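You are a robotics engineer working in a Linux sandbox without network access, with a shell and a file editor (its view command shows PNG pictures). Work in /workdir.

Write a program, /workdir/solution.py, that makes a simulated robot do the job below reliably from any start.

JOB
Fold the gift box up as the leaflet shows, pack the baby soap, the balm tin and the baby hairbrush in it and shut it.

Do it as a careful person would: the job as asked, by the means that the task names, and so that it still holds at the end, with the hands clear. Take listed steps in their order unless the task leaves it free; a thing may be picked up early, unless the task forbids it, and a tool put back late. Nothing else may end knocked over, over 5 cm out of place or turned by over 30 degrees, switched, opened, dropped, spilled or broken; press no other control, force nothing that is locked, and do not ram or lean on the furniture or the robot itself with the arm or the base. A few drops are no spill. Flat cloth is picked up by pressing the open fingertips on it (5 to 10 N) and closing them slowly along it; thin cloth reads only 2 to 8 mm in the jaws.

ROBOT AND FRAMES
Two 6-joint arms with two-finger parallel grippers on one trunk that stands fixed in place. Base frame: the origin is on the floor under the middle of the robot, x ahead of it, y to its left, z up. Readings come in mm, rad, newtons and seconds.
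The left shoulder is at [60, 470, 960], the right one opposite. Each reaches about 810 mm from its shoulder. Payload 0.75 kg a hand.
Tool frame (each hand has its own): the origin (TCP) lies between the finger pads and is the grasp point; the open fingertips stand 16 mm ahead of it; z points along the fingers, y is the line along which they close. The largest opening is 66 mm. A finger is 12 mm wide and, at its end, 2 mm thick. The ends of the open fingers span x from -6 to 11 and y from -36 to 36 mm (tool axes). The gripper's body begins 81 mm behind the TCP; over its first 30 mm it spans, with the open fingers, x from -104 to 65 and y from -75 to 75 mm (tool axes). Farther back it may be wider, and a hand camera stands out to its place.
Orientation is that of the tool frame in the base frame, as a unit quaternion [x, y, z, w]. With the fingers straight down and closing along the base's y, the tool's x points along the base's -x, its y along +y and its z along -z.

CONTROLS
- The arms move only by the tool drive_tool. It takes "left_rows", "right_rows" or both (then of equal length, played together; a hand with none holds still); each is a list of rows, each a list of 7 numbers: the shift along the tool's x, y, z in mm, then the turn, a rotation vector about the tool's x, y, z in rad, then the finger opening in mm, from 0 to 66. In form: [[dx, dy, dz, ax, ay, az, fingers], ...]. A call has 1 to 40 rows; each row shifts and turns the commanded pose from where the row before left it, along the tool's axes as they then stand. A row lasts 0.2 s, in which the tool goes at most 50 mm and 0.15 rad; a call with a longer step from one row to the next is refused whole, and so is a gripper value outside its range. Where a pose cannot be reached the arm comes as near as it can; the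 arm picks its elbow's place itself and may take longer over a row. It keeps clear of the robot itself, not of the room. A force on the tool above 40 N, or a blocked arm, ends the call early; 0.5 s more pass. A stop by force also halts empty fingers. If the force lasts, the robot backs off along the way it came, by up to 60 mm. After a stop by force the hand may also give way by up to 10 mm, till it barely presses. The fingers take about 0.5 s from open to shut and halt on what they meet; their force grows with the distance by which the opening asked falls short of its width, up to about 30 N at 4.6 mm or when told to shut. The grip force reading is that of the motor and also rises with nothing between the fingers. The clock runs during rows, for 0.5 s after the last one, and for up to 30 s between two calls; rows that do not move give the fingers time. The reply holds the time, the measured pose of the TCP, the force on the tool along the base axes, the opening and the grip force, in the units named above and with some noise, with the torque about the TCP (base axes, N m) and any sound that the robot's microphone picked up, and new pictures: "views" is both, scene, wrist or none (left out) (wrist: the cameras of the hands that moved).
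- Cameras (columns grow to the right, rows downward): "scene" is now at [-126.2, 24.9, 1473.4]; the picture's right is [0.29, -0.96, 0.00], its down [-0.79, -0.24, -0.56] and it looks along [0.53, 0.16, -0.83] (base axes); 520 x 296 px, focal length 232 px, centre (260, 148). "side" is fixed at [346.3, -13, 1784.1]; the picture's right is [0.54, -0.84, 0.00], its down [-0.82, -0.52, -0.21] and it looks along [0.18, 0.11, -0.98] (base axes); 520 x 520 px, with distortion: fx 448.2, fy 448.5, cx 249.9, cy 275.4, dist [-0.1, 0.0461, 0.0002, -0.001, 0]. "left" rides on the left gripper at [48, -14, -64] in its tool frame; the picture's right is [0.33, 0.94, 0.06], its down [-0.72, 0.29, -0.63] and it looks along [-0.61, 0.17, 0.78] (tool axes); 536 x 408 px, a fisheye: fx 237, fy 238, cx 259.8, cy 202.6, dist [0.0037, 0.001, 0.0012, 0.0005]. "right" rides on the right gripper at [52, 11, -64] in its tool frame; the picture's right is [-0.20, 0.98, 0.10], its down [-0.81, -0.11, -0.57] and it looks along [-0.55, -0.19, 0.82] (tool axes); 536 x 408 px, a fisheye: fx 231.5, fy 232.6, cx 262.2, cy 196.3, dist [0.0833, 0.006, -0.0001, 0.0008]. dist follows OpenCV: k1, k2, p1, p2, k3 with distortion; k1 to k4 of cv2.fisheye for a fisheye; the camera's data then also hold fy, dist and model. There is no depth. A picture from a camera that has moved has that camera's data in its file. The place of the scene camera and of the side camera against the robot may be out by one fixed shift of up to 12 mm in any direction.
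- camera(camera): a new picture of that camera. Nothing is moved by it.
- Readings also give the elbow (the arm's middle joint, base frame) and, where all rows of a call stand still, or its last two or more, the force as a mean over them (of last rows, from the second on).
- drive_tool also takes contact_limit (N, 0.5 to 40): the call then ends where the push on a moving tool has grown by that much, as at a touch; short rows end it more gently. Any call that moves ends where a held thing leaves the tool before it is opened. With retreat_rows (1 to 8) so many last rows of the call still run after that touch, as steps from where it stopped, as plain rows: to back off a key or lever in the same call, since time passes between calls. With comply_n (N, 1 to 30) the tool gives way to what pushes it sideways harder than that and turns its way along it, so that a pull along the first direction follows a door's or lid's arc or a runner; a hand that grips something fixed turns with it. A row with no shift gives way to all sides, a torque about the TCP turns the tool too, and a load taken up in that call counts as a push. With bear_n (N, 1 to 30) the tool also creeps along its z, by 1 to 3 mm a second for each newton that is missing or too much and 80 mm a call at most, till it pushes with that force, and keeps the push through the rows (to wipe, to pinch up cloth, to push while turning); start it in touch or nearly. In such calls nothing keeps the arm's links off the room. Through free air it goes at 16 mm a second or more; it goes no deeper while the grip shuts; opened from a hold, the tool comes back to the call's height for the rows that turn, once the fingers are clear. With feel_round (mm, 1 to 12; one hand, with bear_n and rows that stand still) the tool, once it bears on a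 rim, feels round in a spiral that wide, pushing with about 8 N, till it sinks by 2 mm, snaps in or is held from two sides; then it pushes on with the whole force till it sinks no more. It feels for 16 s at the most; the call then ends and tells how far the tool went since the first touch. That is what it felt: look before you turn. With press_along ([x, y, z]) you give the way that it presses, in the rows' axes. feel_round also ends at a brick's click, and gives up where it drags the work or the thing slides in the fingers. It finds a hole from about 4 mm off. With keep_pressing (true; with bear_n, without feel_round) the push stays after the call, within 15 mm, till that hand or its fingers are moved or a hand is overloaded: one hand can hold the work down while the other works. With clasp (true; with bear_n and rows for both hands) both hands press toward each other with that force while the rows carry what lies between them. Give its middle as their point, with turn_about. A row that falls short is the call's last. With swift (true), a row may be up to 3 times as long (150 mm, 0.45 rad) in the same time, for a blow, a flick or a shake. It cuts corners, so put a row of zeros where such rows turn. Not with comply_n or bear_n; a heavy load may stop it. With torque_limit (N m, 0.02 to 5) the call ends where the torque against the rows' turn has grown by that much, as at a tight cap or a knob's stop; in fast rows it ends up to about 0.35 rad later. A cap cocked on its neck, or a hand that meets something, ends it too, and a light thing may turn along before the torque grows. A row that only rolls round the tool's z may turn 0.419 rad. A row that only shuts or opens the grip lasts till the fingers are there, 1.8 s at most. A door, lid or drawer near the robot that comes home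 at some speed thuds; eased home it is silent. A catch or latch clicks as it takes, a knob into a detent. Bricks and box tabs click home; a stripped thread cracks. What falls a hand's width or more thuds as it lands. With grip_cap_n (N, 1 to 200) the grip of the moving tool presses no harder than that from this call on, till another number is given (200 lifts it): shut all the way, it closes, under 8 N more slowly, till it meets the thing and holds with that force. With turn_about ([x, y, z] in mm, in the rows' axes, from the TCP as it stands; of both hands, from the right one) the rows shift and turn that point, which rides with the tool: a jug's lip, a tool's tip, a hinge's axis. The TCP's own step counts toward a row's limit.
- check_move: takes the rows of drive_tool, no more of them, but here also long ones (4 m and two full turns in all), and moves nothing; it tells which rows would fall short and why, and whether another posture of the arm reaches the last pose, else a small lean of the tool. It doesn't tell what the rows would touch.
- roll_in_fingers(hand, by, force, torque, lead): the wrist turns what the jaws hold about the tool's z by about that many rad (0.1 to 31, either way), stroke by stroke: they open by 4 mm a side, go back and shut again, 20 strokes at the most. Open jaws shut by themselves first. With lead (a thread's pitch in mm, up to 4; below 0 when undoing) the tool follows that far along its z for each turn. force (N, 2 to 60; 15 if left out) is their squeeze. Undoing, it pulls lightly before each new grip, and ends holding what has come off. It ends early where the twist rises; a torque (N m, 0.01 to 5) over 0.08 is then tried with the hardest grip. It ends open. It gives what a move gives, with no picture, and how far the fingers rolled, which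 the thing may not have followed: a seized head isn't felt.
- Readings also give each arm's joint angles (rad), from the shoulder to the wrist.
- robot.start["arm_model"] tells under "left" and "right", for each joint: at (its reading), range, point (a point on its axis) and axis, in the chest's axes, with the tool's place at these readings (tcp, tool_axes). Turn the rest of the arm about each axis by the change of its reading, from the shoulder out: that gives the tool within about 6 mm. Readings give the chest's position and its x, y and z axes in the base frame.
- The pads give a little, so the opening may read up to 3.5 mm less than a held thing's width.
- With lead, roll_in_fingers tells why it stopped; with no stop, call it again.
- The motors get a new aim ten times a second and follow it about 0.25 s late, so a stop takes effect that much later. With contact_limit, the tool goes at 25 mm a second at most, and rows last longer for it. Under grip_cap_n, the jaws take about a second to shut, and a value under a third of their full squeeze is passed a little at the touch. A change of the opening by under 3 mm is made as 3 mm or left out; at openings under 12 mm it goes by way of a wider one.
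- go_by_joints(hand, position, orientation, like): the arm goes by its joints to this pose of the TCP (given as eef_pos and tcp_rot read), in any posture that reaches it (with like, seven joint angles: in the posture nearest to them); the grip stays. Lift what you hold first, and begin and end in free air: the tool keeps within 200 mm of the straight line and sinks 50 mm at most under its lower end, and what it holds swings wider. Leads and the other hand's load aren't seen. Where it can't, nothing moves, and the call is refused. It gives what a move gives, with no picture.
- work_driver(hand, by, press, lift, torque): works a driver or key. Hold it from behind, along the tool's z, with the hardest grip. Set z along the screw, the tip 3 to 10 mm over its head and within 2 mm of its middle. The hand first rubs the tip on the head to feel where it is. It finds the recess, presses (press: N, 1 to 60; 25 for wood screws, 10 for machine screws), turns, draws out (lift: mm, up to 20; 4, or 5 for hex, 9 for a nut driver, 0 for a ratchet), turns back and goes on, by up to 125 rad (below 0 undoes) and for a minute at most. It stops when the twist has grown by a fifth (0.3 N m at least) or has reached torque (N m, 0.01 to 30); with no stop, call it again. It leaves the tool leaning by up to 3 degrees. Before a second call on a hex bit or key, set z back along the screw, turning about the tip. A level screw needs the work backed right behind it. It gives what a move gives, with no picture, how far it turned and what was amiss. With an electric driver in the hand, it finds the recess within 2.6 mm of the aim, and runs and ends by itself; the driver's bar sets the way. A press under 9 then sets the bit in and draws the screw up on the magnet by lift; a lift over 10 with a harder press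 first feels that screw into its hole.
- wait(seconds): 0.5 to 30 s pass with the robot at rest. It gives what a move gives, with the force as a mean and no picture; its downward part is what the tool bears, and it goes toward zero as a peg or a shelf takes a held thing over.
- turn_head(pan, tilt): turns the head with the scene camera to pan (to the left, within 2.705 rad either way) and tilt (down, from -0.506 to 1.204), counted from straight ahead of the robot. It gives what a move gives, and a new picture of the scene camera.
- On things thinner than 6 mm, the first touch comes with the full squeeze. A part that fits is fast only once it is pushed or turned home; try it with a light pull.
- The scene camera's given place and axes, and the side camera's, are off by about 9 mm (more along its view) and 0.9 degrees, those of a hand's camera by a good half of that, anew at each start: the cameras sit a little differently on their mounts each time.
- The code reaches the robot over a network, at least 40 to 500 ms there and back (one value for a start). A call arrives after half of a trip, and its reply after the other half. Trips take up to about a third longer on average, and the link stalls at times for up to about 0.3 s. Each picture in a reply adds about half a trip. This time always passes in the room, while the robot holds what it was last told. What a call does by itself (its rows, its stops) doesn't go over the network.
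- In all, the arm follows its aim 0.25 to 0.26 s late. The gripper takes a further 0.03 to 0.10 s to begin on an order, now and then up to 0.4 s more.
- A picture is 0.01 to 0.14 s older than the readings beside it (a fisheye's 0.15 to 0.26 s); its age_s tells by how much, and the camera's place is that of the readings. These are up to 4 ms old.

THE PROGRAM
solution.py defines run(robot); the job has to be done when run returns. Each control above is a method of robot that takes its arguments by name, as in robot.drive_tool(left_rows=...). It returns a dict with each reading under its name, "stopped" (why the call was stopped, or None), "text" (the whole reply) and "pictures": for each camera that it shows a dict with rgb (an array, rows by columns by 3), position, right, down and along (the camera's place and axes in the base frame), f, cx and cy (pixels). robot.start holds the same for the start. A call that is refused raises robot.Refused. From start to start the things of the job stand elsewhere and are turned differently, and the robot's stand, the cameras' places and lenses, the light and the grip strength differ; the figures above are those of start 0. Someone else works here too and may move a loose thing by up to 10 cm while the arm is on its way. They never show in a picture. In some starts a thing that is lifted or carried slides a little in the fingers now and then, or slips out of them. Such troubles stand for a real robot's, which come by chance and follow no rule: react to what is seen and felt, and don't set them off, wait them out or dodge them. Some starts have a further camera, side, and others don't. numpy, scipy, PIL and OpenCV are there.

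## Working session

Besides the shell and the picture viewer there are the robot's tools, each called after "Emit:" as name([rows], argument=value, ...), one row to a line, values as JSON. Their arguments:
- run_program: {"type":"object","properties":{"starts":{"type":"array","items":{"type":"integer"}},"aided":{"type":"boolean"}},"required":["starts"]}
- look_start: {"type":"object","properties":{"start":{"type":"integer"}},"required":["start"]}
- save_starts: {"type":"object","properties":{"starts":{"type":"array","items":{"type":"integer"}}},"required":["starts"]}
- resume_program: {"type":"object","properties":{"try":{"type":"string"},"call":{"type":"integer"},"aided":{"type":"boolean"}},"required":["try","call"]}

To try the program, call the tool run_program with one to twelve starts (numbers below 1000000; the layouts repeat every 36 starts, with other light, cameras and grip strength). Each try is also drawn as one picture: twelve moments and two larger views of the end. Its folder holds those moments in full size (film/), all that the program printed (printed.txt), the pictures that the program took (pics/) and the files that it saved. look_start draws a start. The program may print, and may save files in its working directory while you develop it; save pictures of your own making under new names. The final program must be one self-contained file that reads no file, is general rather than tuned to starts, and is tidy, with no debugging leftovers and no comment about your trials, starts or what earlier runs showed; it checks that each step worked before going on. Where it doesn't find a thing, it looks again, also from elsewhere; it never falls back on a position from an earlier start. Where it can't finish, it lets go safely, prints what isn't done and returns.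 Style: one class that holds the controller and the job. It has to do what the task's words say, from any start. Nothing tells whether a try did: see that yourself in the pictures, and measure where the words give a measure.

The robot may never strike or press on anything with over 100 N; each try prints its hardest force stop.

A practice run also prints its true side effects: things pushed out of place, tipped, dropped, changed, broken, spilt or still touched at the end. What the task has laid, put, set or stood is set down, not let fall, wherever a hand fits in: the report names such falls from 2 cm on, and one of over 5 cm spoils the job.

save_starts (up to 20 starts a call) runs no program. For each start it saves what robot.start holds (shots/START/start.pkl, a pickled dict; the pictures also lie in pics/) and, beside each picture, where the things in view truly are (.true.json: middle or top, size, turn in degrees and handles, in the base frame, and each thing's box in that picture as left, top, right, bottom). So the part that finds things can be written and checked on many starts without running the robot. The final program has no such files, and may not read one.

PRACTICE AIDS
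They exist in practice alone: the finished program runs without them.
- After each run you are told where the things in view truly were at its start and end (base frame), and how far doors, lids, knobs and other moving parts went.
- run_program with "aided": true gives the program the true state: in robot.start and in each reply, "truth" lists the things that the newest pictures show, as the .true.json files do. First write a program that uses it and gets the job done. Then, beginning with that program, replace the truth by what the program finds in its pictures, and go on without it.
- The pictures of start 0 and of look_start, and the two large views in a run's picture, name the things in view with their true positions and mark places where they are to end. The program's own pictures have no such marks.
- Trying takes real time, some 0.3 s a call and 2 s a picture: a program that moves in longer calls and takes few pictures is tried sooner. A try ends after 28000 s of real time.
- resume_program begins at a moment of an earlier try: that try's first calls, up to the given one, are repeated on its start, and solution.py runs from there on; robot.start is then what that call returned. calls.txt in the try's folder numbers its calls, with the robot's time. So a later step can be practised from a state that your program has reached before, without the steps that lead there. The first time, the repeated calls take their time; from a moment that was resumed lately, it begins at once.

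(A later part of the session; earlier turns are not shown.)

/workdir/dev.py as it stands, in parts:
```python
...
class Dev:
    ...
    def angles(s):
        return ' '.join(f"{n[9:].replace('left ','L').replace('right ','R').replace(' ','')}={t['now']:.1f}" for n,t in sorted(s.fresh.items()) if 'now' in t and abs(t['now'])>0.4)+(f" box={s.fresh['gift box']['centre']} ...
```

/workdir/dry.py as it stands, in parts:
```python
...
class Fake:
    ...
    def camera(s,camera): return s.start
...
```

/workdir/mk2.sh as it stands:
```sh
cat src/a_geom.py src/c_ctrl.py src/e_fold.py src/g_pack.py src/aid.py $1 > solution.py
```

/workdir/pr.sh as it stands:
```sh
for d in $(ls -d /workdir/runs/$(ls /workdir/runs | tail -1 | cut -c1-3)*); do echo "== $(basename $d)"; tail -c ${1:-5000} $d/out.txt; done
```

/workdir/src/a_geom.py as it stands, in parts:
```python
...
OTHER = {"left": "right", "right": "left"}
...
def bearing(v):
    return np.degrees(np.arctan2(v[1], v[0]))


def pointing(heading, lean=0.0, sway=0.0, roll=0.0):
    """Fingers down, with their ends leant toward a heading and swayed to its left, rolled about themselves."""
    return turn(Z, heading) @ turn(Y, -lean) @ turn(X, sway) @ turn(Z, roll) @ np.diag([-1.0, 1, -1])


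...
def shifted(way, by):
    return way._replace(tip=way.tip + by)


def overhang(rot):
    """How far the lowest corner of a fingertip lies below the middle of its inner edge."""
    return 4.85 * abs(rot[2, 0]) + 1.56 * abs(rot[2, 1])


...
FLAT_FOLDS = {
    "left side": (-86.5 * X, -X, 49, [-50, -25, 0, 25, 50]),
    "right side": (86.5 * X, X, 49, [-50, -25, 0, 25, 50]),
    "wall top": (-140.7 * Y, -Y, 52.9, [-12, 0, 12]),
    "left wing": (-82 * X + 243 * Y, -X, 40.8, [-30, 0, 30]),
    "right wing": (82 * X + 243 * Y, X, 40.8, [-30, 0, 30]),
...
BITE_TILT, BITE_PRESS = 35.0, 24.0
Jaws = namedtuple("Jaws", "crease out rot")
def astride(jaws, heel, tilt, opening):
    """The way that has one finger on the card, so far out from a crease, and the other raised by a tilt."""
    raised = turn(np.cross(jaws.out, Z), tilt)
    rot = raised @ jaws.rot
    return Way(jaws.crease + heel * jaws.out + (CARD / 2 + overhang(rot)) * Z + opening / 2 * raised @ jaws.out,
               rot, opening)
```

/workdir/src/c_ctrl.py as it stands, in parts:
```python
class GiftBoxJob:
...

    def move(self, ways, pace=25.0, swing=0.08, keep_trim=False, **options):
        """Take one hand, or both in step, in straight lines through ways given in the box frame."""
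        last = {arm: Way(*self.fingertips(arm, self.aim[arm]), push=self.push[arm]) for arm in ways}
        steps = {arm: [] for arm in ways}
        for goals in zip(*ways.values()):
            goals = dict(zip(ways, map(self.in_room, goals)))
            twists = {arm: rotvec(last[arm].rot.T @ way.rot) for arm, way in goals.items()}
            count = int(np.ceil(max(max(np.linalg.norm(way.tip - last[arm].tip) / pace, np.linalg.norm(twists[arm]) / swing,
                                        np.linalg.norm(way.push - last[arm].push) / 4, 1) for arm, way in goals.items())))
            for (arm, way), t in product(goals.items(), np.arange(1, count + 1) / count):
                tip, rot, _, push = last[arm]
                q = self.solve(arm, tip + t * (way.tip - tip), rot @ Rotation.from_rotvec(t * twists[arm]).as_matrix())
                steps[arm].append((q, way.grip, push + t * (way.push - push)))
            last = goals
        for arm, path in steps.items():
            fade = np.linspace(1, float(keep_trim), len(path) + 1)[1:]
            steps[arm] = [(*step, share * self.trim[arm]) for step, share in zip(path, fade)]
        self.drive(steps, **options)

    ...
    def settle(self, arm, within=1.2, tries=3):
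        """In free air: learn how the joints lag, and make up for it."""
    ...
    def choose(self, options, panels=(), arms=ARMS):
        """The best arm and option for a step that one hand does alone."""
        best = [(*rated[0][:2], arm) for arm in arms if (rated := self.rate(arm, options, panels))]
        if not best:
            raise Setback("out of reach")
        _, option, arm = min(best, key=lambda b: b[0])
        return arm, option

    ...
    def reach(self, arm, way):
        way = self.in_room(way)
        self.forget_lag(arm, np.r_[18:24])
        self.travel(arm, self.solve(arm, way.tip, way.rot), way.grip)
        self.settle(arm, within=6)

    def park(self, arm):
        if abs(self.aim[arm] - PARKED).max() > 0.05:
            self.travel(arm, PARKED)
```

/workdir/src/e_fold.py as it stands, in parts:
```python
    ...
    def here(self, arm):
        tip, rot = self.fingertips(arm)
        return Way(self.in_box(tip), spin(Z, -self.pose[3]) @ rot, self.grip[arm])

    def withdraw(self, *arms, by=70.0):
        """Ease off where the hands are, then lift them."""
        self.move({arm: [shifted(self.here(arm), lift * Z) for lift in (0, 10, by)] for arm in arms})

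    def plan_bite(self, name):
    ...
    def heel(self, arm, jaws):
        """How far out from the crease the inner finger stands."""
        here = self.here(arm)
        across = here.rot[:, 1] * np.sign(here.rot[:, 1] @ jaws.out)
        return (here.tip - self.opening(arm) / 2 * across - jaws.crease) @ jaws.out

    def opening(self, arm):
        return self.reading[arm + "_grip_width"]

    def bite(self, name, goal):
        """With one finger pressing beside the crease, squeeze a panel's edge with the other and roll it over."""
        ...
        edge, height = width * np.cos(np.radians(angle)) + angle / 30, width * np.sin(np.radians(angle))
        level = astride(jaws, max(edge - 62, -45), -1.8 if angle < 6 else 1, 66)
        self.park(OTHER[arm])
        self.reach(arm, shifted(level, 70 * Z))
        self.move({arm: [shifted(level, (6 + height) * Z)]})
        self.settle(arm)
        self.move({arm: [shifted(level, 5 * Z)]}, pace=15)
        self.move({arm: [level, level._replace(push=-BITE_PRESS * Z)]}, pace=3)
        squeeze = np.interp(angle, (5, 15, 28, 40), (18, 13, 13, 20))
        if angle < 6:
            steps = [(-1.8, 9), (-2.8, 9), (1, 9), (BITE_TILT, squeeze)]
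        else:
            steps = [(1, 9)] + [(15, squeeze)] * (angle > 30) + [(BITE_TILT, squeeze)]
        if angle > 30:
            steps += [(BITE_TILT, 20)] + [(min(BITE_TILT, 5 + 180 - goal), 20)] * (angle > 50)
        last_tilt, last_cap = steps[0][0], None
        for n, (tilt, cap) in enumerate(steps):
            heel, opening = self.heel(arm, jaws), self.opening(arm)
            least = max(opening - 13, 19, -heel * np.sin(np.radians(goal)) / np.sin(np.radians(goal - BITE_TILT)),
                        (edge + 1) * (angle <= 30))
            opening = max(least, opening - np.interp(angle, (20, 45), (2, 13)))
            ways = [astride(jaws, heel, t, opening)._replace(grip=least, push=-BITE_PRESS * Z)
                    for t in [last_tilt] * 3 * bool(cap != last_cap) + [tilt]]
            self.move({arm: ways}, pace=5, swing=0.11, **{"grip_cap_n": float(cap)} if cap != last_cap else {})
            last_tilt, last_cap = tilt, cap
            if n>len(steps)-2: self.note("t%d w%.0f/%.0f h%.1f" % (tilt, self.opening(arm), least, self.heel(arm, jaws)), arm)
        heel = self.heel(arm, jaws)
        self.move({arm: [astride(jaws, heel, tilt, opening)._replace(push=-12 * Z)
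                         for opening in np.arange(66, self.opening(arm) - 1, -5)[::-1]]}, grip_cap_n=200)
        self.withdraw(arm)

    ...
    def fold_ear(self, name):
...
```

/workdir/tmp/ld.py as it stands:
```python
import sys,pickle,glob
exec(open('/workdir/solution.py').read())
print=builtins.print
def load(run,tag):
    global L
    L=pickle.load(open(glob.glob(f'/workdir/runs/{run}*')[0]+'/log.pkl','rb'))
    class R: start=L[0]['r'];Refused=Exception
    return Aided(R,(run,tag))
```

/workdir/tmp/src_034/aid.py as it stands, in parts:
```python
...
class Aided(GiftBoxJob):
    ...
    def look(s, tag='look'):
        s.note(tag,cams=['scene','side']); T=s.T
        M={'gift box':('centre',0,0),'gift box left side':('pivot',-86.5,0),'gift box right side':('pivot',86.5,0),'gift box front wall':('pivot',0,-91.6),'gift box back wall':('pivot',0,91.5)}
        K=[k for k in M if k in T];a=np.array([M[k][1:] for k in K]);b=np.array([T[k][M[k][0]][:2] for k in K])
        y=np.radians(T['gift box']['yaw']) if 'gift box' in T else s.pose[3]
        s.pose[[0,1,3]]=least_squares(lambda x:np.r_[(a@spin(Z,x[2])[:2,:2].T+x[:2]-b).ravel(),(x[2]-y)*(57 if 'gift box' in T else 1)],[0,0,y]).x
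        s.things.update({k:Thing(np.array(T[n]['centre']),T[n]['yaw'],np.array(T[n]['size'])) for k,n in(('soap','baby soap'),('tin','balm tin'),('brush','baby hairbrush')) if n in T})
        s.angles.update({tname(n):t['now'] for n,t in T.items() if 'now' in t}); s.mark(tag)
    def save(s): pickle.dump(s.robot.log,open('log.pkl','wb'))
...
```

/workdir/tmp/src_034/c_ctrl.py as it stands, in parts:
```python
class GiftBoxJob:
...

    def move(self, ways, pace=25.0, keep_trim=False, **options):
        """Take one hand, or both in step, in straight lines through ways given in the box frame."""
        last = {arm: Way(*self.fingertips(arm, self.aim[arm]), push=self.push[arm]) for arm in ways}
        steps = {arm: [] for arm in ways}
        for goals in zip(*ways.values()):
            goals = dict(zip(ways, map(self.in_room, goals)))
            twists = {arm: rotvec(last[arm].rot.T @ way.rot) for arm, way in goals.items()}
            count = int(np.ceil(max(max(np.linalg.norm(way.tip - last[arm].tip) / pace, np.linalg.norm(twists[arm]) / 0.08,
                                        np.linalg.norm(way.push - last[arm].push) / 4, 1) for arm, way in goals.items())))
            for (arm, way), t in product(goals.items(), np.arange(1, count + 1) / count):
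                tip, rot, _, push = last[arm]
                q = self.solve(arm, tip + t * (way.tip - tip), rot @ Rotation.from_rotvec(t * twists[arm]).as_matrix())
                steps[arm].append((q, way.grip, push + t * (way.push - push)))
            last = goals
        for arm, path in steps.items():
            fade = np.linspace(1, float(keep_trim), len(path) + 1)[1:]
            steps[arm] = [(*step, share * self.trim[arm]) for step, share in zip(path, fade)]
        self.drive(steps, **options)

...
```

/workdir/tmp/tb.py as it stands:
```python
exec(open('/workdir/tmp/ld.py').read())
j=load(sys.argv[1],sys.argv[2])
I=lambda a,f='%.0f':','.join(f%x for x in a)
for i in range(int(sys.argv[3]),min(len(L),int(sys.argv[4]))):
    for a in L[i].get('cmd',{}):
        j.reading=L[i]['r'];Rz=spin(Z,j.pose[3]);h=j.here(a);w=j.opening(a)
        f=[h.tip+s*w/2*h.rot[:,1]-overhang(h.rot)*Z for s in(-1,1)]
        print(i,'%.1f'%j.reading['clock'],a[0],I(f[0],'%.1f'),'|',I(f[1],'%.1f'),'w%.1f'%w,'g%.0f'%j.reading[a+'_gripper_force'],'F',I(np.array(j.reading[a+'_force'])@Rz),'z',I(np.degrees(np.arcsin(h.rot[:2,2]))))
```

```bash
cd /workdir && cat > x.py <<'E'
def test(self,name,arm,sway,steps,roll=None,press=24,inw=0):
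    middle,out,width,_=FLAT_FOLDS[name];O=[]
    for place,r in product((-25,0,25),(-90,90)):
        jaws=Jaws(middle+place*np.cross(Z,out),out,pointing(bearing(-out),0,sway,r));O.append((abs(place)/50,[astride(jaws,-13,t,66) for t in(0,30)],jaws))
    arm,(_,_,jaws)=self.choose(O,(),[arm])
    level=astride(jaws,width-62,-1.8,66)
    self.park(OTHER[arm]);self.reach(arm,shifted(level,70*Z));self.move({arm:[shifted(level,6*Z)]});self.settle(arm)
    self.move({arm:[level,level._replace(push=-press*Z)]},pace=3);o=[]
    for tilt,cap,n in steps:
        way=astride(jaws,self.heel(arm,jaws),tilt,self.opening(arm)-(3 if not o else 0))._replace(grip=width+1,push=-press*Z-inw*out)
        self.move({arm:[way]*n},pace=2,grip_cap_n=cap)
        T={t['name']:t for t in self.robot.camera(camera=arm)['truth']};a=T['gift box '+name]['now']
        h=self.here(arm);w=self.opening(arm);z=(h.tip+np.sign(h.rot[:,1]@out)*w/2*h.rot[:,1])[2]-overhang(h.rot)
        o.append('t%g c%g: a%.1f w%.1f z%.1f dz%.1f'%(tilt,cap,a,w,z,z-width*np.sin(np.radians(a))))
        if w<width+2: break
    print(arm,sway,press,inw,'\n  ','\n   '.join(o))
    self.move({arm:[self.here(arm)._replace(grip=66.)]*3},grip_cap_n=200);self.withdraw(arm);self.look()
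def run(robot):
    j=Aided(robot,('036','slid'))
    try:
        S=[(-1.8,9,4),(-2.8,9,1),(1,9,1),(1,13,2),(1,18,2),(1,24,2),(4,24,1),(7,24,1)]
        test(j,'right side','left',15,S)
        test(j,'right side','left',15,[(-1.8,9,4),(-2.8,9,1),(1,9,1),(3,9,1),(5,9,1),(7,9,1)])
        test(j,'right side','left',15,[(-1.8,9,4),(-1.8,16,2),(0,16,1),(2,16,1),(4,16,1),(7,16,1)])
        test(j,'left side','left',15,S)
        test(j,'left side','left',0,S)
    finally: j.save()
E
sh mk2.sh x.py; cat > tmp/t.py <<'E'
exec(open('/workdir/tmp/ld.py').read())
j=load('036','slid')
a,(c,w,jaws)=j.plan_bite('right side');print(a,c,jaws.rot[:,2],pointing(180,0,15,90)[:,2],pointing(0,0,15,90)[:,2])
E
OMP_NUM_THREADS=1 python3 tmp/t.py
```

```text
left 1.510204081632653 [ 0.   -0.26 -0.97] [-0.   -0.26 -0.97] [ 0.    0.26 -0.97]
```

Emit:
resume_program(try="036_start32", call=42, aided=true)

```text
start 32: the program crashed; ended at 90 s after 0 calls; force stops 0; side effects: none; picture: runs/039_start32/film.png
truly, at the start (base frame, mm): gift box middle [457.0, 95.0, 740.0], turned 14.0 degrees; baby soap middle [346.0, -157.0, 750.0], turned 79.0 degrees; gift box inside top [457.0, 97.0, 741.0], turned 14.0 degrees; balm tin middle [319.0, -75.0, 748.0], turned 162.0 degrees; baby hairbrush middle [639.0, -236.0, 748.0], turned 158.0 degrees; gift box left side middle [349.0, 68.0, 740.0], turned to 0.0 degrees (shut 90.0, open 0.0); gift box left back ear middle [322.0, 181.0, 740.0], turned to 0.0 degrees (shut 90.0, open 0.0); gift box left front ear middle [378.0, -46.0, 740.0], turned to -0.0 degrees (shut 90.0, open 0.0); gift box inner wall middle [498.0, -72.0, 740.0], turned to 0.0 degrees (shut 90.0, open 0.0); gift box back wall middle [429.0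, 208.0, 740.0], turned to -0.0 degrees (shut 90.0, open 0.0); gift box front wall middle [485.0, -18.0, 740.0], turned to -0.0 degrees (shut 90.0, open 0.0); gift box wall top middle [492.0, -45.0, 740.0], turned to -0.0 degrees (shut 90.0, open 0.0); gift box right side middle [565.0, 122.0, 740.0], turned to 0.0 degrees (shut 90.0, open 0.0); gift box left lid wing middle [304.0, 294.0, 740.0], turned to 0.0 degrees (shut 90.0, open 0.0); gift box lid middle [402.0, 315.0, 740.0], turned to 0.0 degrees (shut 90.0, open 0.0); gift box right back ear middle [537.0, 234.0, 740.0], turned to 0.0 degrees (shut 90.0, open 0.0)
truly, at the end (base frame, mm): gift box middle [430.0, 26.0, 740.0], turned 1.0 degrees; baby soap middle [379.0, -303.0, 750.0], turned 14.0 degrees; gift box inside top [430.0, 28.0, 741.0], turned 1.0 degrees; balm tin middle [487.0, -310.0, 748.0], turned 103.0 degrees; baby hairbrush middle [639.0, -236.0, 748.0], turned 158.0 degrees; gift box lid flap middle [423.0, 360.0, 740.0], turned to -0.0 degrees (shut 90.0, open 0.0); gift box inner wall middle [434.0, -145.0, 740.0], turned to 0.0 degrees (shut 90.0, open 0.0); gift box wall top middle [434.0, -118.0, 740.0], turned to -0.0 degrees (shut 90.0, open 0.0); gift box front wall middle [433.0, -90.0, 740.0], turned to -0.0 degrees (shut 90.0, open 0.0); gift box lid middle [425.0, 254.0, 740.0], turned to 0.0 degrees (shut 90.0, open 0.0); gift box left front ear middle [322.0, -94.0, 740.0], turned to 0.0 degrees (shut 90.0, open 0.0); gift box right lid wing middle [526.0, 259.0, 740.0], turned to 0.0 degrees (shut 90.0, open 0.0); gift box right front ear middle [544.0, -89.0, 740.0], turned to 0.0 degrees (shut 90.0, open 0.0); gift box left lid wing middle [324.0, 254.0, 740.0], turned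 to 0.0 degrees (shut 90.0, open 0.0); gift box left side middle [319.0, 24.0, 740.0], turned to 0.0 degrees (shut 90.0, open 0.0); gift box back wall middle [428.0, 143.0, 740.0], turned to 0.0 degrees (shut 90.0, open 0.0)
truly, parts that move: gift box left side turns from 90 (shut) to 0 (open) degrees: 0 at the start, 0 to 0 on the way, 0 at the end; gift box left back ear turns from 90 (shut) to 0 (open) degrees: 0 at the start, 0 to 0 on the way, 0 at the end; gift box left front ear turns from 90 (shut) to 0 (open) degrees: -0 at the start, -0 to -0 on the way, 0 at the end; gift box inner wall turns from 90 (shut) to 0 (open) degrees: 0 at the start, 0 to 0 on the way, 0 at the end; gift box back wall turns from 90 (shut) to 0 (open) degrees: -0 at the start, -0 to -0 on the way, 0 at the end; gift box front wall turns from 90 (shut) to 0 (open) degrees: -0 at the start, -0 to -0 on the way, -0 at the end; gift box wall top turns from 90 (shut) to 0 (open) degrees: -0 at the start, -0 to -0 on the way, -0 at the end; gift box right side turns from 90 (shut) to 0 (open) degrees: 0 at the start, 0 to 0 on the way, 0 at the end
Traceback (most recent call last):
  File "solution.py", line 829, in run
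    test(j,'right side','left',15,S)
    ~~~~^^^^^^^^^^^^^^^^^^^^^^^^^^^^
  File "solution.py", line 812, in test
    arm,(_,_,jaws)=self.choose(O,(),[arm])
                   ~~~~~~~~~~~^^^^^^^^^^^^
  File "solution.py", line 429, in choose
    raise Setback("out of reach")
<run_path>.Setback: out of reach
```

```bash
cd /workdir && sh pr.sh 8000
```

```text
== 039_start32
```

```bash
cd /workdir && sed -i 's/product((-25,0,25),(-90,90))/product((-50,-25,0,25,50),(-90,90))/' x.py && sh mk2.sh x.py
```

```text
(no output)
```

Emit:
resume_program(try="036_start32", call=42, aided=true)

```text
start 32: the program ran to its end; ended at 276 s after 120 calls; force stops 0; side effects: none; picture: runs/040_start32/film.png
truly, at the start (base frame, mm): gift box middle [457.0, 95.0, 740.0], turned 14.0 degrees; baby soap middle [346.0, -157.0, 750.0], turned 79.0 degrees; gift box inside top [457.0, 97.0, 741.0], turned 14.0 degrees; balm tin middle [319.0, -75.0, 748.0], turned 162.0 degrees; baby hairbrush middle [639.0, -236.0, 748.0], turned 158.0 degrees; gift box left side middle [349.0, 68.0, 740.0], turned to 0.0 degrees (shut 90.0, open 0.0); gift box left back ear middle [322.0, 181.0, 740.0], turned to 0.0 degrees (shut 90.0, open 0.0); gift box left front ear middle [378.0, -46.0, 740.0], turned to -0.0 degrees (shut 90.0, open 0.0); gift box inner wall middle [498.0, -72.0, 740.0], turned to 0.0 degrees (shut 90.0, open 0.0); gift box back wall middle [429.0, 208.0, 740.0], turned to -0.0 degrees (shut 90.0, open 0.0); gift box front wall middle [485.0, -18.0, 740.0], turned to -0.0 degrees (shut 90.0, open 0.0); gift box wall top middle [492.0, -45.0, 740.0], turned to -0.0 degrees (shut 90.0, open 0.0); gift box right side middle [565.0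, 122.0, 740.0], turned to 0.0 degrees (shut 90.0, open 0.0); gift box left lid wing middle [304.0, 294.0, 740.0], turned to 0.0 degrees (shut 90.0, open 0.0); gift box lid middle [402.0, 315.0, 740.0], turned to 0.0 degrees (shut 90.0, open 0.0); gift box right back ear middle [537.0, 234.0, 740.0], turned to 0.0 degrees (shut 90.0, open 0.0)
truly, at the end (base frame, mm): gift box middle [422.0, 29.0, 740.0], turned 3.0 degrees; baby soap middle [379.0, -303.0, 750.0], turned 14.0 degrees; gift box inside top [422.0, 31.0, 741.0], turned 3.0 degrees; balm tin middle [487.0, -310.0, 748.0], turned 103.0 degrees; baby hairbrush middle [639.0, -236.0, 748.0], turned 158.0 degrees; gift box left side middle [311.0, 23.0, 740.0], turned to 0.0 degrees (shut 90.0, open 0.0); gift box left back ear middle [305.0, 139.0, 740.0], turned to 0.0 degrees (shut 90.0, open 0.0); gift box back wall middle [416.0, 145.0, 740.0], turned to -0.0 degrees (shut 90.0, open 0.0); gift box left front ear middle [317.0, -94.0, 740.0], turned to 0.0 degrees (shut 90.0, open 0.0); gift box front wall middle [428.0, -87.0, 740.0], turned to 0.1 degrees (shut 90.0, open 0.0); gift box wall top middle [429.0, -115.0, 740.0], turned to -0.0 degrees (shut 90.0, open 0.0); gift box left lid wing middle [309.0, 254.0, 740.0], turned to 0.0 degrees (shut 90.0, open 0.0); gift box right side middle [533.0, 35.0, 740.0], turned to 0.0 degrees (shut 90.0, open 0.0); gift box inner wall middle [431.0, -142.0, 740.0], turned to 0.0 degrees (shut 90.0, open 0.0); gift box lid middle [410.0, 256.0, 740.0], turned to -0.0 degrees (shut 90.0, open 0.0); gift box right back ear middle [527.0, 150.0, 740.0], turned to 0.3 degrees (shut 90.0, open 0.0)
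truly, parts that move: gift box left side turns from 90 (shut) to 0 (open) degrees: 0 at the start, 0 to 10.3 on the way, 0 at the end; gift box left back ear turns from 90 (shut) to 0 (open) degrees: 0 at the start, 0 to 0 on the way, 0 at the end; gift box left front ear turns from 90 (shut) to 0 (open) degrees: -0 at the start, -0 to -0 on the way, 0 at the end; gift box inner wall turns from 90 (shut) to 0 (open) degrees: 0 at the start, 0 to 0 on the way, 0 at the end; gift box back wall turns from 90 (shut) to 0 (open) degrees: -0 at the start, -0 to -0 on the way, -0 at the end; gift box front wall turns from 90 (shut) to 0 (open) degrees: -0 at the start, -0 to 0.1 on the way, 0.1 at the end; gift box wall top turns from 90 (shut) to 0 (open) degrees: -0 at the start, -0 to -0 on the way, -0 at the end; gift box right side turns from 90 (shut) to 0 (open) degrees: 0 at the start, 0 to 11 on the way, 0 at the end
```

```bash
cd /workdir && sh pr.sh 8000
```

```text
== 040_start32
left 15 24 0 
   t-1.8 c9: a0.0 w59.4 z-0.7 dz-0.7
   t-2.8 c9: a0.0 w57.2 z-1.5 dz-1.5
   t1 c9: a3.7 w57.0 z3.0 dz-0.1
   t1 c13: a3.7 w57.0 z2.9 dz-0.3
   t1 c18: a3.6 w56.7 z2.9 dz-0.2
   t1 c24: a3.4 w52.1 z1.6 dz-1.3
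   t4 c24: a6.7 w52.1 z5.3 dz-0.4
   t7 c24: a9.8 w51.8 z7.6 dz-0.8
#26 look box(-6,2,0,1,t0)
left 15 24 0 
   t-1.8 c9: a0.5 w61.6 z-1.7 dz-2.2
   t-2.8 c9: a-0.0 w59.9 z-1.0 dz-1.0
   t1 c9: a3.7 w59.7 z2.1 dz-1.1
   t3 c9: a6.5 w59.4 z3.8 dz-1.8
   t5 c9: a8.6 w59.4 z6.1 dz-1.2
   t7 c9: a11.0 w59.4 z7.8 dz-1.5
#47 look box(-3,2,0,0,t0)
left 15 24 0 
   t-1.8 c9: a0.4 w60.5 z-1.0 dz-1.4
   t-1.8 c16: a0.5 w60.2 z-1.1 dz-1.5
   t0 c16: a2.4 w60.2 z0.5 dz-1.6
   t2 c16: a4.9 w59.9 z2.2 dz-2.0
   t4 c16: a7.5 w58.3 z4.6 dz-1.8
   t7 c16: a10.9 w58.1 z7.8 dz-1.5
#68 look box(-4,2,0,1,t0)
left 15 24 0 
   t-1.8 c9: a0.0 w62.1 z0.5 dz0.5
   t-2.8 c9: a0.0 w56.7 z-0.0 dz-0.0
   t1 c9: a3.0 w55.9 z2.7 dz0.1
   t1 c13: a3.2 w55.9 z2.7 dz-0.0
   t1 c18: a3.2 w55.6 z2.7 dz-0.0
   t1 c24: a3.2 w55.6 z2.7 dz-0.0
   t4 c24: a6.2 w55.6 z5.0 dz-0.3
   t7 c24: a10.0 w55.4 z8.7 dz0.2
#94 look box(2,-1,0,0,t0)
left 0 24 0 
   t-1.8 c9: a0.0 w61.0 z-0.0 dz-0.0
   t-2.8 c9: a0.0 w57.5 z0.2 dz0.2
   t1 c9: a3.7 w57.5 z3.2 dz-0.0
   t1 c13: a3.7 w57.2 z3.2 dz-0.0
   t1 c18: a3.8 w57.2 z3.2 dz-0.1
   t1 c24: a3.9 w54.3 z3.2 dz-0.1
   t4 c24: a6.8 w54.3 z6.1 dz0.3
   t7 c24: a10.3 w54.0 z8.8 dz0.0
#120 look box(3,-1,0,0,t0)
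```

```bash
cd /workdir && python3 - <<'E'
s=open('x.py').read()
s=s.replace("inw=0):","inw=0,pace=1):").replace("pace=2,grip","pace=pace,grip")
a=s.index("        S=[");b=s.index("    finally")
s=s[:a]+'''        S=lambda c:[(-1.8,9,4),(-2.8,9,1),(1,9,1),(8,c,1),(15,c,1),(22,c,1),(29,c,1),(35,c,1)]
        test(j,'right side','left',15,S(15))
        test(j,'left side','left',15,S(12))
        test(j,'right wing','left',0,S(12))
        test(j,'left wing','left',0,S(12),pace=2)
        test(j,'flap','left',0,[(-1.8,9,4),(-2.8,9,1),(1,9,1),(35,13,1)])
'''+s[b:]
s=s.replace("dz%.1f'%(","dz%.1f F%.0f'%(").replace("np.radians(a))))","np.radians(a)),self.reading[arm+'_force'][2]))")
open('x.py','w').write(s)
E
sh mk2.sh x.py
```

```text
(no output)
```

Emit:
resume_program(try="036_start32", call=42, aided=true)

```text
start 32: the program crashed; ended at 182 s after 54 calls; force stops 0; side effects: gift box lid is still touched; gift box right dust is still touched; picture: runs/041_start32/film.png
truly, at the start (base frame, mm): gift box middle [457.0, 95.0, 740.0], turned 14.0 degrees; baby soap middle [346.0, -157.0, 750.0], turned 79.0 degrees; gift box inside top [457.0, 97.0, 741.0], turned 14.0 degrees; balm tin middle [319.0, -75.0, 748.0], turned 162.0 degrees; baby hairbrush middle [639.0, -236.0, 748.0], turned 158.0 degrees; gift box left side middle [349.0, 68.0, 740.0], turned to 0.0 degrees (shut 90.0, open 0.0); gift box left back ear middle [322.0, 181.0, 740.0], turned to 0.0 degrees (shut 90.0, open 0.0); gift box left front ear middle [378.0, -46.0, 740.0], turned to -0.0 degrees (shut 90.0, open 0.0); gift box inner wall middle [498.0, -72.0, 740.0], turned to 0.0 degrees (shut 90.0, open 0.0); gift box back wall middle [429.0, 208.0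, 740.0], turned to -0.0 degrees (shut 90.0, open 0.0); gift box front wall middle [485.0, -18.0, 740.0], turned to -0.0 degrees (shut 90.0, open 0.0); gift box wall top middle [492.0, -45.0, 740.0], turned to -0.0 degrees (shut 90.0, open 0.0); gift box right side middle [565.0, 122.0, 740.0], turned to 0.0 degrees (shut 90.0, open 0.0); gift box left lid wing middle [304.0, 294.0, 740.0], turned to 0.0 degrees (shut 90.0, open 0.0); gift box lid middle [402.0, 315.0, 740.0], turned to 0.0 degrees (shut 90.0, open 0.0); gift box right back ear middle [537.0, 234.0, 740.0], turned to 0.0 degrees (shut 90.0, open 0.0)
truly, at the end (base frame, mm): gift box middle [426.0, 27.0, 740.0], turned 2.0 degrees; baby soap middle [379.0, -303.0, 750.0], turned 14.0 degrees; gift box inside top [426.0, 29.0, 741.0], turned 2.0 degrees; balm tin middle [487.0, -310.0, 748.0], turned 103.0 degrees; baby hairbrush middle [639.0, -236.0, 748.0], turned 158.0 degrees; gift box right lid wing middle [519.0, 261.0, 740.0], turned to 0.7 degrees (shut 90.0, open 0.0); gift box right back ear middle [533.0, 146.0, 740.0], turned to 0.0 degrees (shut 90.0, open 0.0); gift box lid middle [418.0, 254.0, 740.0], turned to 0.0 degrees (shut 90.0, open 0.0); gift box back wall middle [422.0, 143.0, 740.0], turned to -0.0 degrees (shut 90.0, open 0.0); gift box lid flap middle [414.0, 360.0, 740.0], turned to 0.0 degrees (shut 90.0, open 0.0); gift box right side middle [537.0, 31.0, 740.0], turned to 0.1 degrees (shut 90.0, open 0.0); gift box left lid wing middle [317.0, 254.0, 740.0], turned to 0.0 degrees (shut 90.0, open 0.0); gift box left back ear middle [312.0, 139.0, 747.0], turned to 0.0 degrees (shut 90.0, open 0.0); gift box left side middle [316.0, 23.0, 747.0], turned to 17.4 degrees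 (shut 90.0, open 0.0); gift box right front ear middle [542.0, -87.0, 740.0], turned to 0.0 degrees (shut 90.0, open 0.0); gift box front wall middle [431.0, -89.0, 740.0], turned to 0.1 degrees (shut 90.0, open 0.0)
truly, parts that move: gift box left side turns from 90 (shut) to 0 (open) degrees: 0 at the start, 0 to 41.9 on the way, 17.4 at the end; gift box left back ear turns from 90 (shut) to 0 (open) degrees: 0 at the start, 0 to 0 on the way, 0 at the end; gift box left front ear turns from 90 (shut) to 0 (open) degrees: -0 at the start, -0 to -0 on the way, 0 at the end; gift box inner wall turns from 90 (shut) to 0 (open) degrees: 0 at the start, 0 to 0 on the way, 0 at the end; gift box back wall turns from 90 (shut) to 0 (open) degrees: -0 at the start, -0 to -0 on the way, -0 at the end; gift box front wall turns from 90 (shut) to 0 (open) degrees: -0 at the start, -0 to 0.1 on the way, 0.1 at the end; gift box wall top turns from 90 (shut) to 0 (open) degrees: -0 at the start, -0 to -0 on the way, -0 at the end; gift box right side turns from 90 (shut) to 0 (open) degrees: 0 at the start, 0 to 12.2 on the way, 0.1 at the end
Traceback (most recent call last):
  File "solution.py", line 831, in run
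    test(j,'right wing','left',0,S(12))
    ~~~~^^^^^^^^^^^^^^^^^^^^^^^^^^^^^^^
  File "solution.py", line 819, in test
    T={t['name']:t for t in self.robot.camera(camera=arm)['truth']};a=T['gift box '+name]['now']
                                                                      ~^^^^^^^^^^^^^^^^^^
KeyError: 'gift box right wing'
```

```bash
cd /workdir && sh pr.sh 8000
```

```text
== 041_start32
left 15 24 0 
   t-1.8 c9: a0.4 w62.4 z-0.8 dz-1.1 F21
   t-2.8 c9: a-0.0 w58.9 z-1.2 dz-1.2 F22
   t1 c9: a3.7 w58.6 z1.9 dz-1.3 F22
   t8 c15: a12.2 w58.3 z9.2 dz-1.1 F23
   t15 c15: a0.1 w49.4 z12.2 dz12.1 F30
#21 look box(-5,1,0,1,t0)
left 15 24 0 
   t-1.8 c9: a0.0 w61.6 z-0.5 dz-0.5 F20
   t-2.8 c9: a-0.0 w57.8 z0.6 dz0.6 F21
   t1 c9: a2.8 w55.9 z2.3 dz-0.1 F24
   t8 c12: a11.0 w55.4 z8.9 dz-0.4 F20
   t15 c12: a19.0 w54.8 z16.0 dz0.0 F22
   t22 c12: a26.9 w54.3 z21.5 dz-0.7 F21
   t29 c12: a35.0 w53.5 z27.1 dz-1.0 F24
   t35 c12: a41.9 w52.9 z32.0 dz-0.7 F23
#47 look Lside=17 
```

```bash
cd /workdir && python3 - <<'E'
s=open('src/e_fold.py').read()
s=s.replace("._replace(grip=least, push=-BITE_PRESS * Z)\n","._replace(grip=least, push=-BITE_PRESS * Z - (thrust if t > 0 else 3) * jaws.out)\n")
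s=s.replace("        squeeze = np.interp(angle, (5, 15, 28, 40), (18, 13, 13, 20))\n","        squeeze, thrust = np.interp(angle, (5, 15, 28, 40), (16, 13, 13, 20)), np.interp(angle, (5, 25), (8, 1))\n")
s=s.replace("pace=5, swing=0.11, **","pace=np.interp(angle, (5, 25), (2, 4)), **")
s=s.replace("[last_tilt] * 3 * bool","[last_tilt] * 2 * bool")
open('src/e_fold.py','w').write(s)
s=open('src/c_ctrl.py').read()
s=s.replace("pace=25.0, swing=0.08, keep_trim","pace=25.0, keep_trim").replace("np.linalg.norm(twists[arm]) / swing","np.linalg.norm(twists[arm]) / 0.08")
open('src/c_ctrl.py','w').write(s)
E
cat > x.py <<'E'
def run(robot):
    j=Aided(robot,('036','slid'))
    try:
        for n,g,r in (('right side',147,76),('left side',147,76)):
            for k in range(7):
                j.bite(n,g)
                j.look(n)
                if j.angles[n]>r: break
        for n in ('right front ear','left front ear','right back ear','left back ear'):
            j.fold_ear(n);j.look(n)
        j.bite('wall top',60);j.look('top')
    except Exception as e: print(repr(e))
    finally: j.save()
E
sh mk2.sh x.py
```

```text
(no output)
```

Emit:
resume_program(try="036_start32", call=42, aided=true)

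```text
start 32: the program ran to its end; ended at 534 s after 216 calls; force stops 1, the hardest at 41 N; side effects: none; picture: runs/042_start32/film.png
truly, at the start (base frame, mm): gift box middle [457.0, 95.0, 740.0], turned 14.0 degrees; baby soap middle [346.0, -157.0, 750.0], turned 79.0 degrees; gift box inside top [457.0, 97.0, 741.0], turned 14.0 degrees; balm tin middle [319.0, -75.0, 748.0], turned 162.0 degrees; baby hairbrush middle [639.0, -236.0, 748.0], turned 158.0 degrees; gift box left side middle [349.0, 68.0, 740.0], turned to 0.0 degrees (shut 90.0, open 0.0); gift box left back ear middle [322.0, 181.0, 740.0], turned to 0.0 degrees (shut 90.0, open 0.0); gift box left front ear middle [378.0, -46.0, 740.0], turned to -0.0 degrees (shut 90.0, open 0.0); gift box inner wall middle [498.0, -72.0, 740.0], turned to 0.0 degrees (shut 90.0, open 0.0); gift box back wall middle [429.0, 208.0, 740.0], turned to -0.0 degrees (shut 90.0, open 0.0); gift box front wall middle [485.0, -18.0, 740.0], turned to -0.0 degrees (shut 90.0, open 0.0); gift box wall top middle [492.0, -45.0, 740.0], turned to -0.0 degrees (shut 90.0, open 0.0); gift box right side middle [565.0, 122.0, 740.0], turned to 0.0 degrees (shut 90.0, open 0.0); gift box left lid wing middle [304.0, 294.0, 740.0], turned to 0.0 degrees (shut 90.0, open 0.0); gift box lid middle [402.0, 315.0, 740.0], turned to 0.0 degrees (shut 90.0, open 0.0); gift box right back ear middle [537.0, 234.0, 740.0], turned to 0.0 degrees (shut 90.0, open 0.0)
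truly, at the end (base frame, mm): gift box middle [424.0, 29.0, 740.0], turned 3.0 degrees; baby soap middle [379.0, -303.0, 750.0], turned 14.0 degrees; gift box inside top [424.0, 31.0, 741.0], turned 3.0 degrees; balm tin middle [487.0, -310.0, 748.0], turned 103.0 degrees; baby hairbrush middle [639.0, -236.0, 748.0], turned 158.0 degrees; gift box right front ear middle [498.0, -61.0, 773.0], turned to 78.7 degrees (shut 90.0, open 0.0); gift box right side middle [520.0, 34.0, 763.0], turned to 68.3 degrees (shut 90.0, open 0.0); gift box front wall middle [430.0, -87.0, 740.0], turned to 0.1 degrees (shut 90.0, open 0.0); gift box wall top middle [432.0, -115.0, 740.0], turned to -0.0 degrees (shut 90.0, open 0.0); gift box inner wall middle [433.0, -142.0, 740.0], turned to 0.0 degrees (shut 90.0, open 0.0); gift box left front ear middle [364.0, -68.0, 771.0], turned to 78.7 degrees (shut 90.0, open 0.0); gift box right back ear middle [514.0, 150.0, 762.0], turned to -0.8 degrees (shut 90.0, open 0.0); gift box left side middle [331.0, 24.0, 763.0], turned to 75.0 degrees (shut 90.0, open 0.0); gift box back wall middle [418.0, 145.0, 740.0], turned to -0.0 degrees (shut 90.0, open 0.0); gift box left back ear middle [325.0, 140.0, 763.0], turned to -1.3 degrees (shut 90.0, open 0.0); gift box right lid wing middle [513.0, 265.0, 740.0], turned to 0.0 degrees (shut 90.0, open 0.0)
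truly, parts that move: gift box left side turns from 90 (shut) to 0 (open) degrees: 0 at the start, 0 to 140.2 on the way, 75 at the end; gift box left back ear turns from 90 (shut) to 0 (open) degrees: 0 at the start, -11.8 to 0 on the way, -1.3 at the end; gift box left front ear turns from 90 (shut) to 0 (open) degrees: -0 at the start, -11.9 to 142.4 on the way, 78.7 at the end; gift box inner wall turns from 90 (shut) to 0 (open) degrees: 0 at the start, 0 to 0 on the way, 0 at the end; gift box back wall turns from 90 (shut) to 0 (open) degrees: -0 at the start, -0 to 0.1 on the way, -0 at the end; gift box front wall turns from 90 (shut) to 0 (open) degrees: -0 at the start, -0 to 0.2 on the way, 0.1 at the end; gift box wall top turns from 90 (shut) to 0 (open) degrees: -0 at the start, -0 to -0 on the way, -0 at the end; gift box right side turns from 90 (shut) to 0 (open) degrees: 0 at the start, 0 to 137.1 on the way, 68.3 at the end
```

```bash
cd /workdir && sh pr.sh 8000
```

```text
== 042_start32
#13 t35 w48/50 h-20.0 l:m(-7,2,-4) F(-3,7,31) Rside=14 box(-11,1,0,1,t0)
#17 right side Rside=14 box(-13,1,0,1,t0)
#27 t35 w51/49 h-15.6 l:m(-4,4,-2) F(-4,7,24) Rside=54 box(-7,2,0,0,t0)
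#31 right side Rside=25 box(-8,3,0,0,t0)
#40 t35 w49/48 h-16.7 l:m(-2,4,-2) F(-4,4,29) Rside=69 box(-3,1,0,0,t0)
#44 right side Rside=34 box(-4,1,0,0,t0)
#54 t35 w18/19 h-22.9 l:m(-1,3,-1) F(6,-4,21) Rside=120 box(-2,1,0,-0,t0)
#58 right side Rside=65 box(-6,2,0,-0,t0)
#69 t35 w25/23 h-39.5 l:m(1,4,1) F(-2,5,27) Rbackear=-5 Rfrontear=-5 Rside=137 box(-1,2,0,-0,t0)
#73 right side Rside=79 box(-3,2,0,-0,t0)
#86 t35 w48/50 h-16.7 r:m(7,-2,-5) F(-5,2,16) box(6,-1,0,-0,t0)
#90 left side box(7,-1,0,-0,t0)
#102 t35 w48/50 h-14.1 r:m(7,-2,-4) F(-5,3,17) box(4,-0,0,-0,t0)
#106 left side box(5,1,0,-0,t0)
#118 t35 w54/50 h-12.9 l:m(2,-1,-1) F(-11,2,23) Lside=44 box(4,-1,0,-0,t0)
#122 left side Lside=18 box(5,-1,0,-0,t0)
#131 t35 w52/48 h-13.9 l:m(2,1,-1) F(-5,2,22) Lside=62 
#135 left side Lside=30 
#145 t35 w48/47 h-18.5 l:m(3,2,-1) F(-2,2,21) Lside=80 
#149 left side Lside=41 box(2,-1,0,-0,t0)
#159 t35 w18/19 h-19.3 l:m(-0,2,-0) F(-4,4,26) Lside=119 
#163 left side Lside=64 box(5,-3,0,-0,t0)
#174 t35 w23/20 h-34.5 l:m(-1,2,1) F(-4,3,24) Lbackear=-12 Lfrontear=-12 Lside=140 
#178 left side Lside=80 box(3,-0,0,1,t0)
1.7537648672578392 right [ 0.23  0.39 -0.89] [74.75 35.    1.9 ] [ 0.16 -0.2  -0.97]
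#189 ear r:m(2,1,2) F(-1,-2,2) l:m(1,-1,1) F(0,1,10) Rfrontear=140 Rside=72 
#194 right front ear Rfrontear=78 Rside=72 
4.261761743125344 right [ 0.    0.26 -0.97] [-69.16  65.     1.5 ] [ 0.  0. -1.]
#205 ear r:m(-2,2,-0) F(-1,-2,1) l:m(1,-0,1) F(1,-2,11) Lfrontear=141 Lside=77 
#210 left front ear Lfrontear=79 Lside=75 
13.994770753263538 left [ 0.13 -0.22 -0.97] [ 71.44 -65.     4.33] [ 0.05  0.78 -0.62]
Setback('stopped in row 3 (right hand): the force on the tool passed its limit at 41 N (the readings are from after the stop); the commanded pose is now the measured one')
```

```bash
cd /workdir && export OMP_NUM_THREADS=1; python3 tmp/tb.py 042 'right side' 79 87;  python3 tmp/tb.py 042 'right side' 96 103; python3 tmp/tb.py 042 'right side' 112 119; python3 tmp/tb.py 042 'left front ear' 211 219
```

```text
79 246.0 r -73.7,-51.6,5.7 | -139.3,-51.3,4.0 w65.6 g0 F -0,1,1 z 2,15
80 247.4 r -72.5,-52.5,5.7 | -138.1,-52.2,3.6 w65.6 g0 F -0,-1,1 z 2,15
81 250.3 r -74.2,-51.2,0.3 | -140.1,-53.0,-2.1 w65.9 g2 F 1,3,16 z 2,15
82 252.2 r -74.5,-52.0,0.3 | -136.9,-53.8,-2.1 w62.4 g9 F 1,4,17 z 2,15
83 254.2 r -75.2,-52.4,0.6 | -137.0,-53.7,-2.1 w61.8 g8 F -2,2,22 z 2,15
84 256.4 r -72.8,-53.7,-0.1 | -133.6,-54.4,0.9 w60.8 g9 F -6,-1,19 z -1,14
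85 260.1 r -69.8,-52.8,0.3 | -109.1,-52.2,27.0 w47.5 g0 F -5,2,16 z -33,15
96 281.2 r -131.3,-48.6,6.2 | -65.4,-49.2,8.7 w65.9 g0 F 0,2,0 z 2,16
97 284.1 r -133.7,-52.8,-1.6 | -67.9,-51.6,0.6 w65.9 g0 F -0,1,18 z 2,15
98 286.0 r -130.6,-54.0,-2.7 | -69.4,-52.7,-0.5 w61.3 g8 F 0,3,16 z 2,14
99 287.5 r -129.7,-54.4,-3.0 | -68.7,-53.3,-0.6 w61.0 g8 F -2,-0,25 z 2,14
100 289.2 r -129.6,-53.5,1.8 | -68.6,-52.3,0.9 w61.0 g7 F -8,-2,19 z -1,15
101 292.7 r -105.5,-51.9,27.4 | -65.5,-52.0,0.7 w48.1 g0 F -5,3,17 z -32,15
112 315.1 l -126.5,50.0,4.4 | -60.7,50.1,6.6 w65.9 g0 F -1,3,0 z 2,0
113 318.0 l -126.1,49.2,0.5 | -60.2,49.5,2.7 w65.9 g0 F -1,-0,19 z 2,-0
114 320.1 l -123.4,49.7,0.4 | -59.8,49.8,2.8 w63.7 g9 F -3,-0,21 z 2,-0
115 322.1 l -123.8,49.4,0.1 | -63.0,49.2,2.8 w60.8 g8 F -7,4,31 z 2,-0
116 323.8 l -122.8,49.9,2.5 | -62.6,49.8,2.1 w60.2 g8 F -10,1,27 z -0,-0
117 327.2 l -106.7,49.1,32.8 | -61.5,48.9,2.5 w54.5 g10 F -11,2,23 z -34,0
211 524.0 l -141.7,401.5,332.2 | -141.7,401.5,332.2 w0.0 g22 F 2,-1,1 z 5,0
212 527.4 r 73.0,-64.7,72.9 | 73.0,-64.7,72.9 w0.0 g23 F -3,-1,2 z 3,52
213 529.2 r 84.4,-56.8,44.8 | 84.4,-56.8,44.8 w0.0 g22 F -4,-2,21 z 5,54
214 530.7 r 84.5,-56.4,44.2 | 84.5,-56.4,44.2 w0.0 g22 F -3,-1,31 z 5,54
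215 532.2 r 84.6,-56.5,44.2 | 84.6,-56.5,44.2 w0.0 g23 F -3,-2,37 z 5,54
```

```bash
cd /workdir && export OMP_NUM_THREADS=1; python3 tmp/tb.py 040 look 6 23;  python3 tmp/tb.py 041 look 6 44
```

```text
6 105.1 l 150.3,44.7,-0.8 | 85.1,45.0,1.3 w65.3 g0 F 7,-6,22 z -2,-15
7 112.0 l 144.6,44.3,-0.7 | 85.3,44.7,1.7 w59.4 g8 F 2,-1,24 z -2,-15
9 114.5 l 143.9,44.3,-1.5 | 86.8,45.5,1.3 w57.2 g8 F 4,-3,21 z -3,-15
11 116.6 l 144.1,43.9,3.0 | 87.2,45.2,2.5 w57.0 g8 F 2,-3,23 z 0,-15
13 118.8 l 144.2,44.4,2.9 | 87.2,45.5,2.4 w57.0 g11 F 1,-2,25 z 0,-15
15 121.1 l 144.0,44.4,2.9 | 87.3,45.5,2.4 w56.7 g17 F 2,-2,24 z 0,-15
17 123.3 l 141.8,45.2,1.6 | 89.7,46.1,1.2 w52.1 g5 F 5,-3,19 z 0,-15
19 125.4 l 141.9,45.0,5.3 | 89.9,45.9,2.1 w52.1 g5 F 2,-1,23 z 3,-15
21 127.4 l 140.9,45.4,7.6 | 89.4,46.3,1.9 w51.8 g4 F 3,-2,22 z 6,-15
6 103.7 l 142.3,49.8,1.8 | 76.5,50.9,3.8 w65.9 g0 F 0,-0,1 z -2,-15
7 106.6 l 143.0,49.9,-1.1 | 77.4,49.9,1.6 w65.6 g0 F 1,-1,20 z -2,-15
8 109.1 l 139.9,49.9,-0.8 | 77.5,50.0,1.5 w62.4 g8 F 1,-0,21 z -2,-15
10 111.7 l 140.2,50.1,-1.2 | 81.4,50.5,1.4 w58.9 g8 F 1,-2,22 z -3,-15
12 114.1 l 139.2,50.0,1.9 | 80.6,50.4,1.5 w58.6 g7 F 3,-2,22 z 0,-15
14 116.8 l 138.0,49.8,9.2 | 80.2,50.1,1.8 w58.3 g13 F 4,-1,23 z 7,-15
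16 119.4 l 127.7,51.3,12.2 | 79.6,51.7,0.7 w49.4 g0 F -5,4,30 z 13,-15
18 122.9 l 139.8,54.6,17.3 | 76.0,54.0,2.0 w65.6 g0 F 5,-3,3 z 13,-15
19 125.2 l 140.8,52.5,89.9 | 76.6,52.2,74.7 w65.9 g0 F 0,-0,-1 z 13,-15
22 129.0 l -78.8,50.7,72.5 | -144.7,50.9,71.5 w65.9 g0 F 2,-3,-2 z 1,15
23 130.9 l -74.8,50.3,5.9 | -140.7,50.4,3.8 w65.9 g0 F 1,-1,1 z 2,15
24 132.4 l -75.1,51.6,11.0 | -140.9,51.7,8.9 w65.9 g0 F 2,-3,-1 z 2,15
25 133.9 l -72.9,47.1,8.3 | -138.7,47.2,5.9 w65.9 g0 F -2,4,1 z 2,15
26 135.4 l -75.0,49.8,6.5 | -140.8,49.7,4.4 w65.9 g0 F 3,-4,-2 z 2,15
27 138.5 l -76.0,50.5,1.7 | -141.9,50.8,-0.5 w65.9 g0 F -0,-2,23 z 2,15
28 140.6 l -76.8,50.8,1.6 | -138.4,51.0,-0.5 w61.6 g7 F 2,-3,20 z 2,15
30 142.7 l -80.4,49.8,3.2 | -138.2,50.1,0.6 w57.8 g6 F -2,2,21 z 3,15
32 145.2 l -82.7,50.1,2.3 | -138.6,50.6,2.3 w55.9 g7 F -1,1,24 z 0,15
34 147.8 l -82.2,50.6,2.1 | -137.2,51.0,8.9 w55.4 g11 F -1,3,20 z -7,15
36 150.5 l -81.7,50.7,2.8 | -134.9,51.0,16.0 w54.8 g11 F -0,0,22 z -13,15
38 153.2 l -81.4,50.9,2.1 | -132.1,51.2,21.5 w54.3 g9 F -1,1,21 z -20,15
40 155.8 l -81.9,50.5,1.9 | -129.1,50.8,27.1 w53.5 g6 F -4,5,24 z -27,15
42 158.3 l -81.0,50.7,2.3 | -124.9,50.9,32.0 w52.9 g5 F -2,4,23 z -33,15
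```

```bash
cd /workdir && cat > x.py <<'E'
def test(self,name,arm,sway,steps,press=24,inw=0,pace=2):
    middle,out,width,_=FLAT_FOLDS[name];O=[]
    for place,r in product((-50,-25,0,25,50),(-90,90)):
        jaws=Jaws(middle+place*np.cross(Z,out),out,pointing(bearing(-out),0,sway,r));O.append((abs(place)/50,[astride(jaws,-13,t,66) for t in(0,30)],jaws))
    arm,(_,_,jaws)=self.choose(O,(),[arm])
    level=astride(jaws,width-62,-2.2,66)
    self.park(OTHER[arm]);self.reach(arm,shifted(level,70*Z));self.move({arm:[shifted(level,6*Z)]});self.settle(arm)
    self.move({arm:[level,level._replace(push=-press*Z)]},pace=3);o=[]
    for tilt,cap,n in steps:
        way=astride(jaws,self.heel(arm,jaws),tilt,self.opening(arm)-(3 if not o else 0))._replace(grip=width+1,push=-press*Z-inw*out)
        self.move({arm:[way]*n},pace=pace,grip_cap_n=cap)
        o.append('%.1f/%.0f'%(self.opening(arm),self.reading[arm+'_gripper_force']))
    print(name,arm,steps[-1][1],press,inw,pace,*o)
    self.move({arm:[self.here(arm)._replace(grip=66.)]*3},grip_cap_n=200);self.withdraw(arm);self.look()
def run(robot):
    j=Aided(robot,('036','slid'))
    try:
        S=lambda c,t=8:[(-2.2,min(c,9),4),(0.5,min(c,9),1),(t,c,1)]
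        for c,pace in((9,2),(9,4),(6,2),(12,2),(12,4),(16,4)):
            test(j,'right side','left',15,S(c),pace=pace)
            test(j,'left side','right',15,S(c),pace=pace)
        test(j,'right side','left',15,S(9,35))
        test(j,'left side','right',15,S(9,35))
    except Exception as e: print(repr(e))
    finally: j.save()
E
sh mk2.sh x.py
```

```text
(no output)
```

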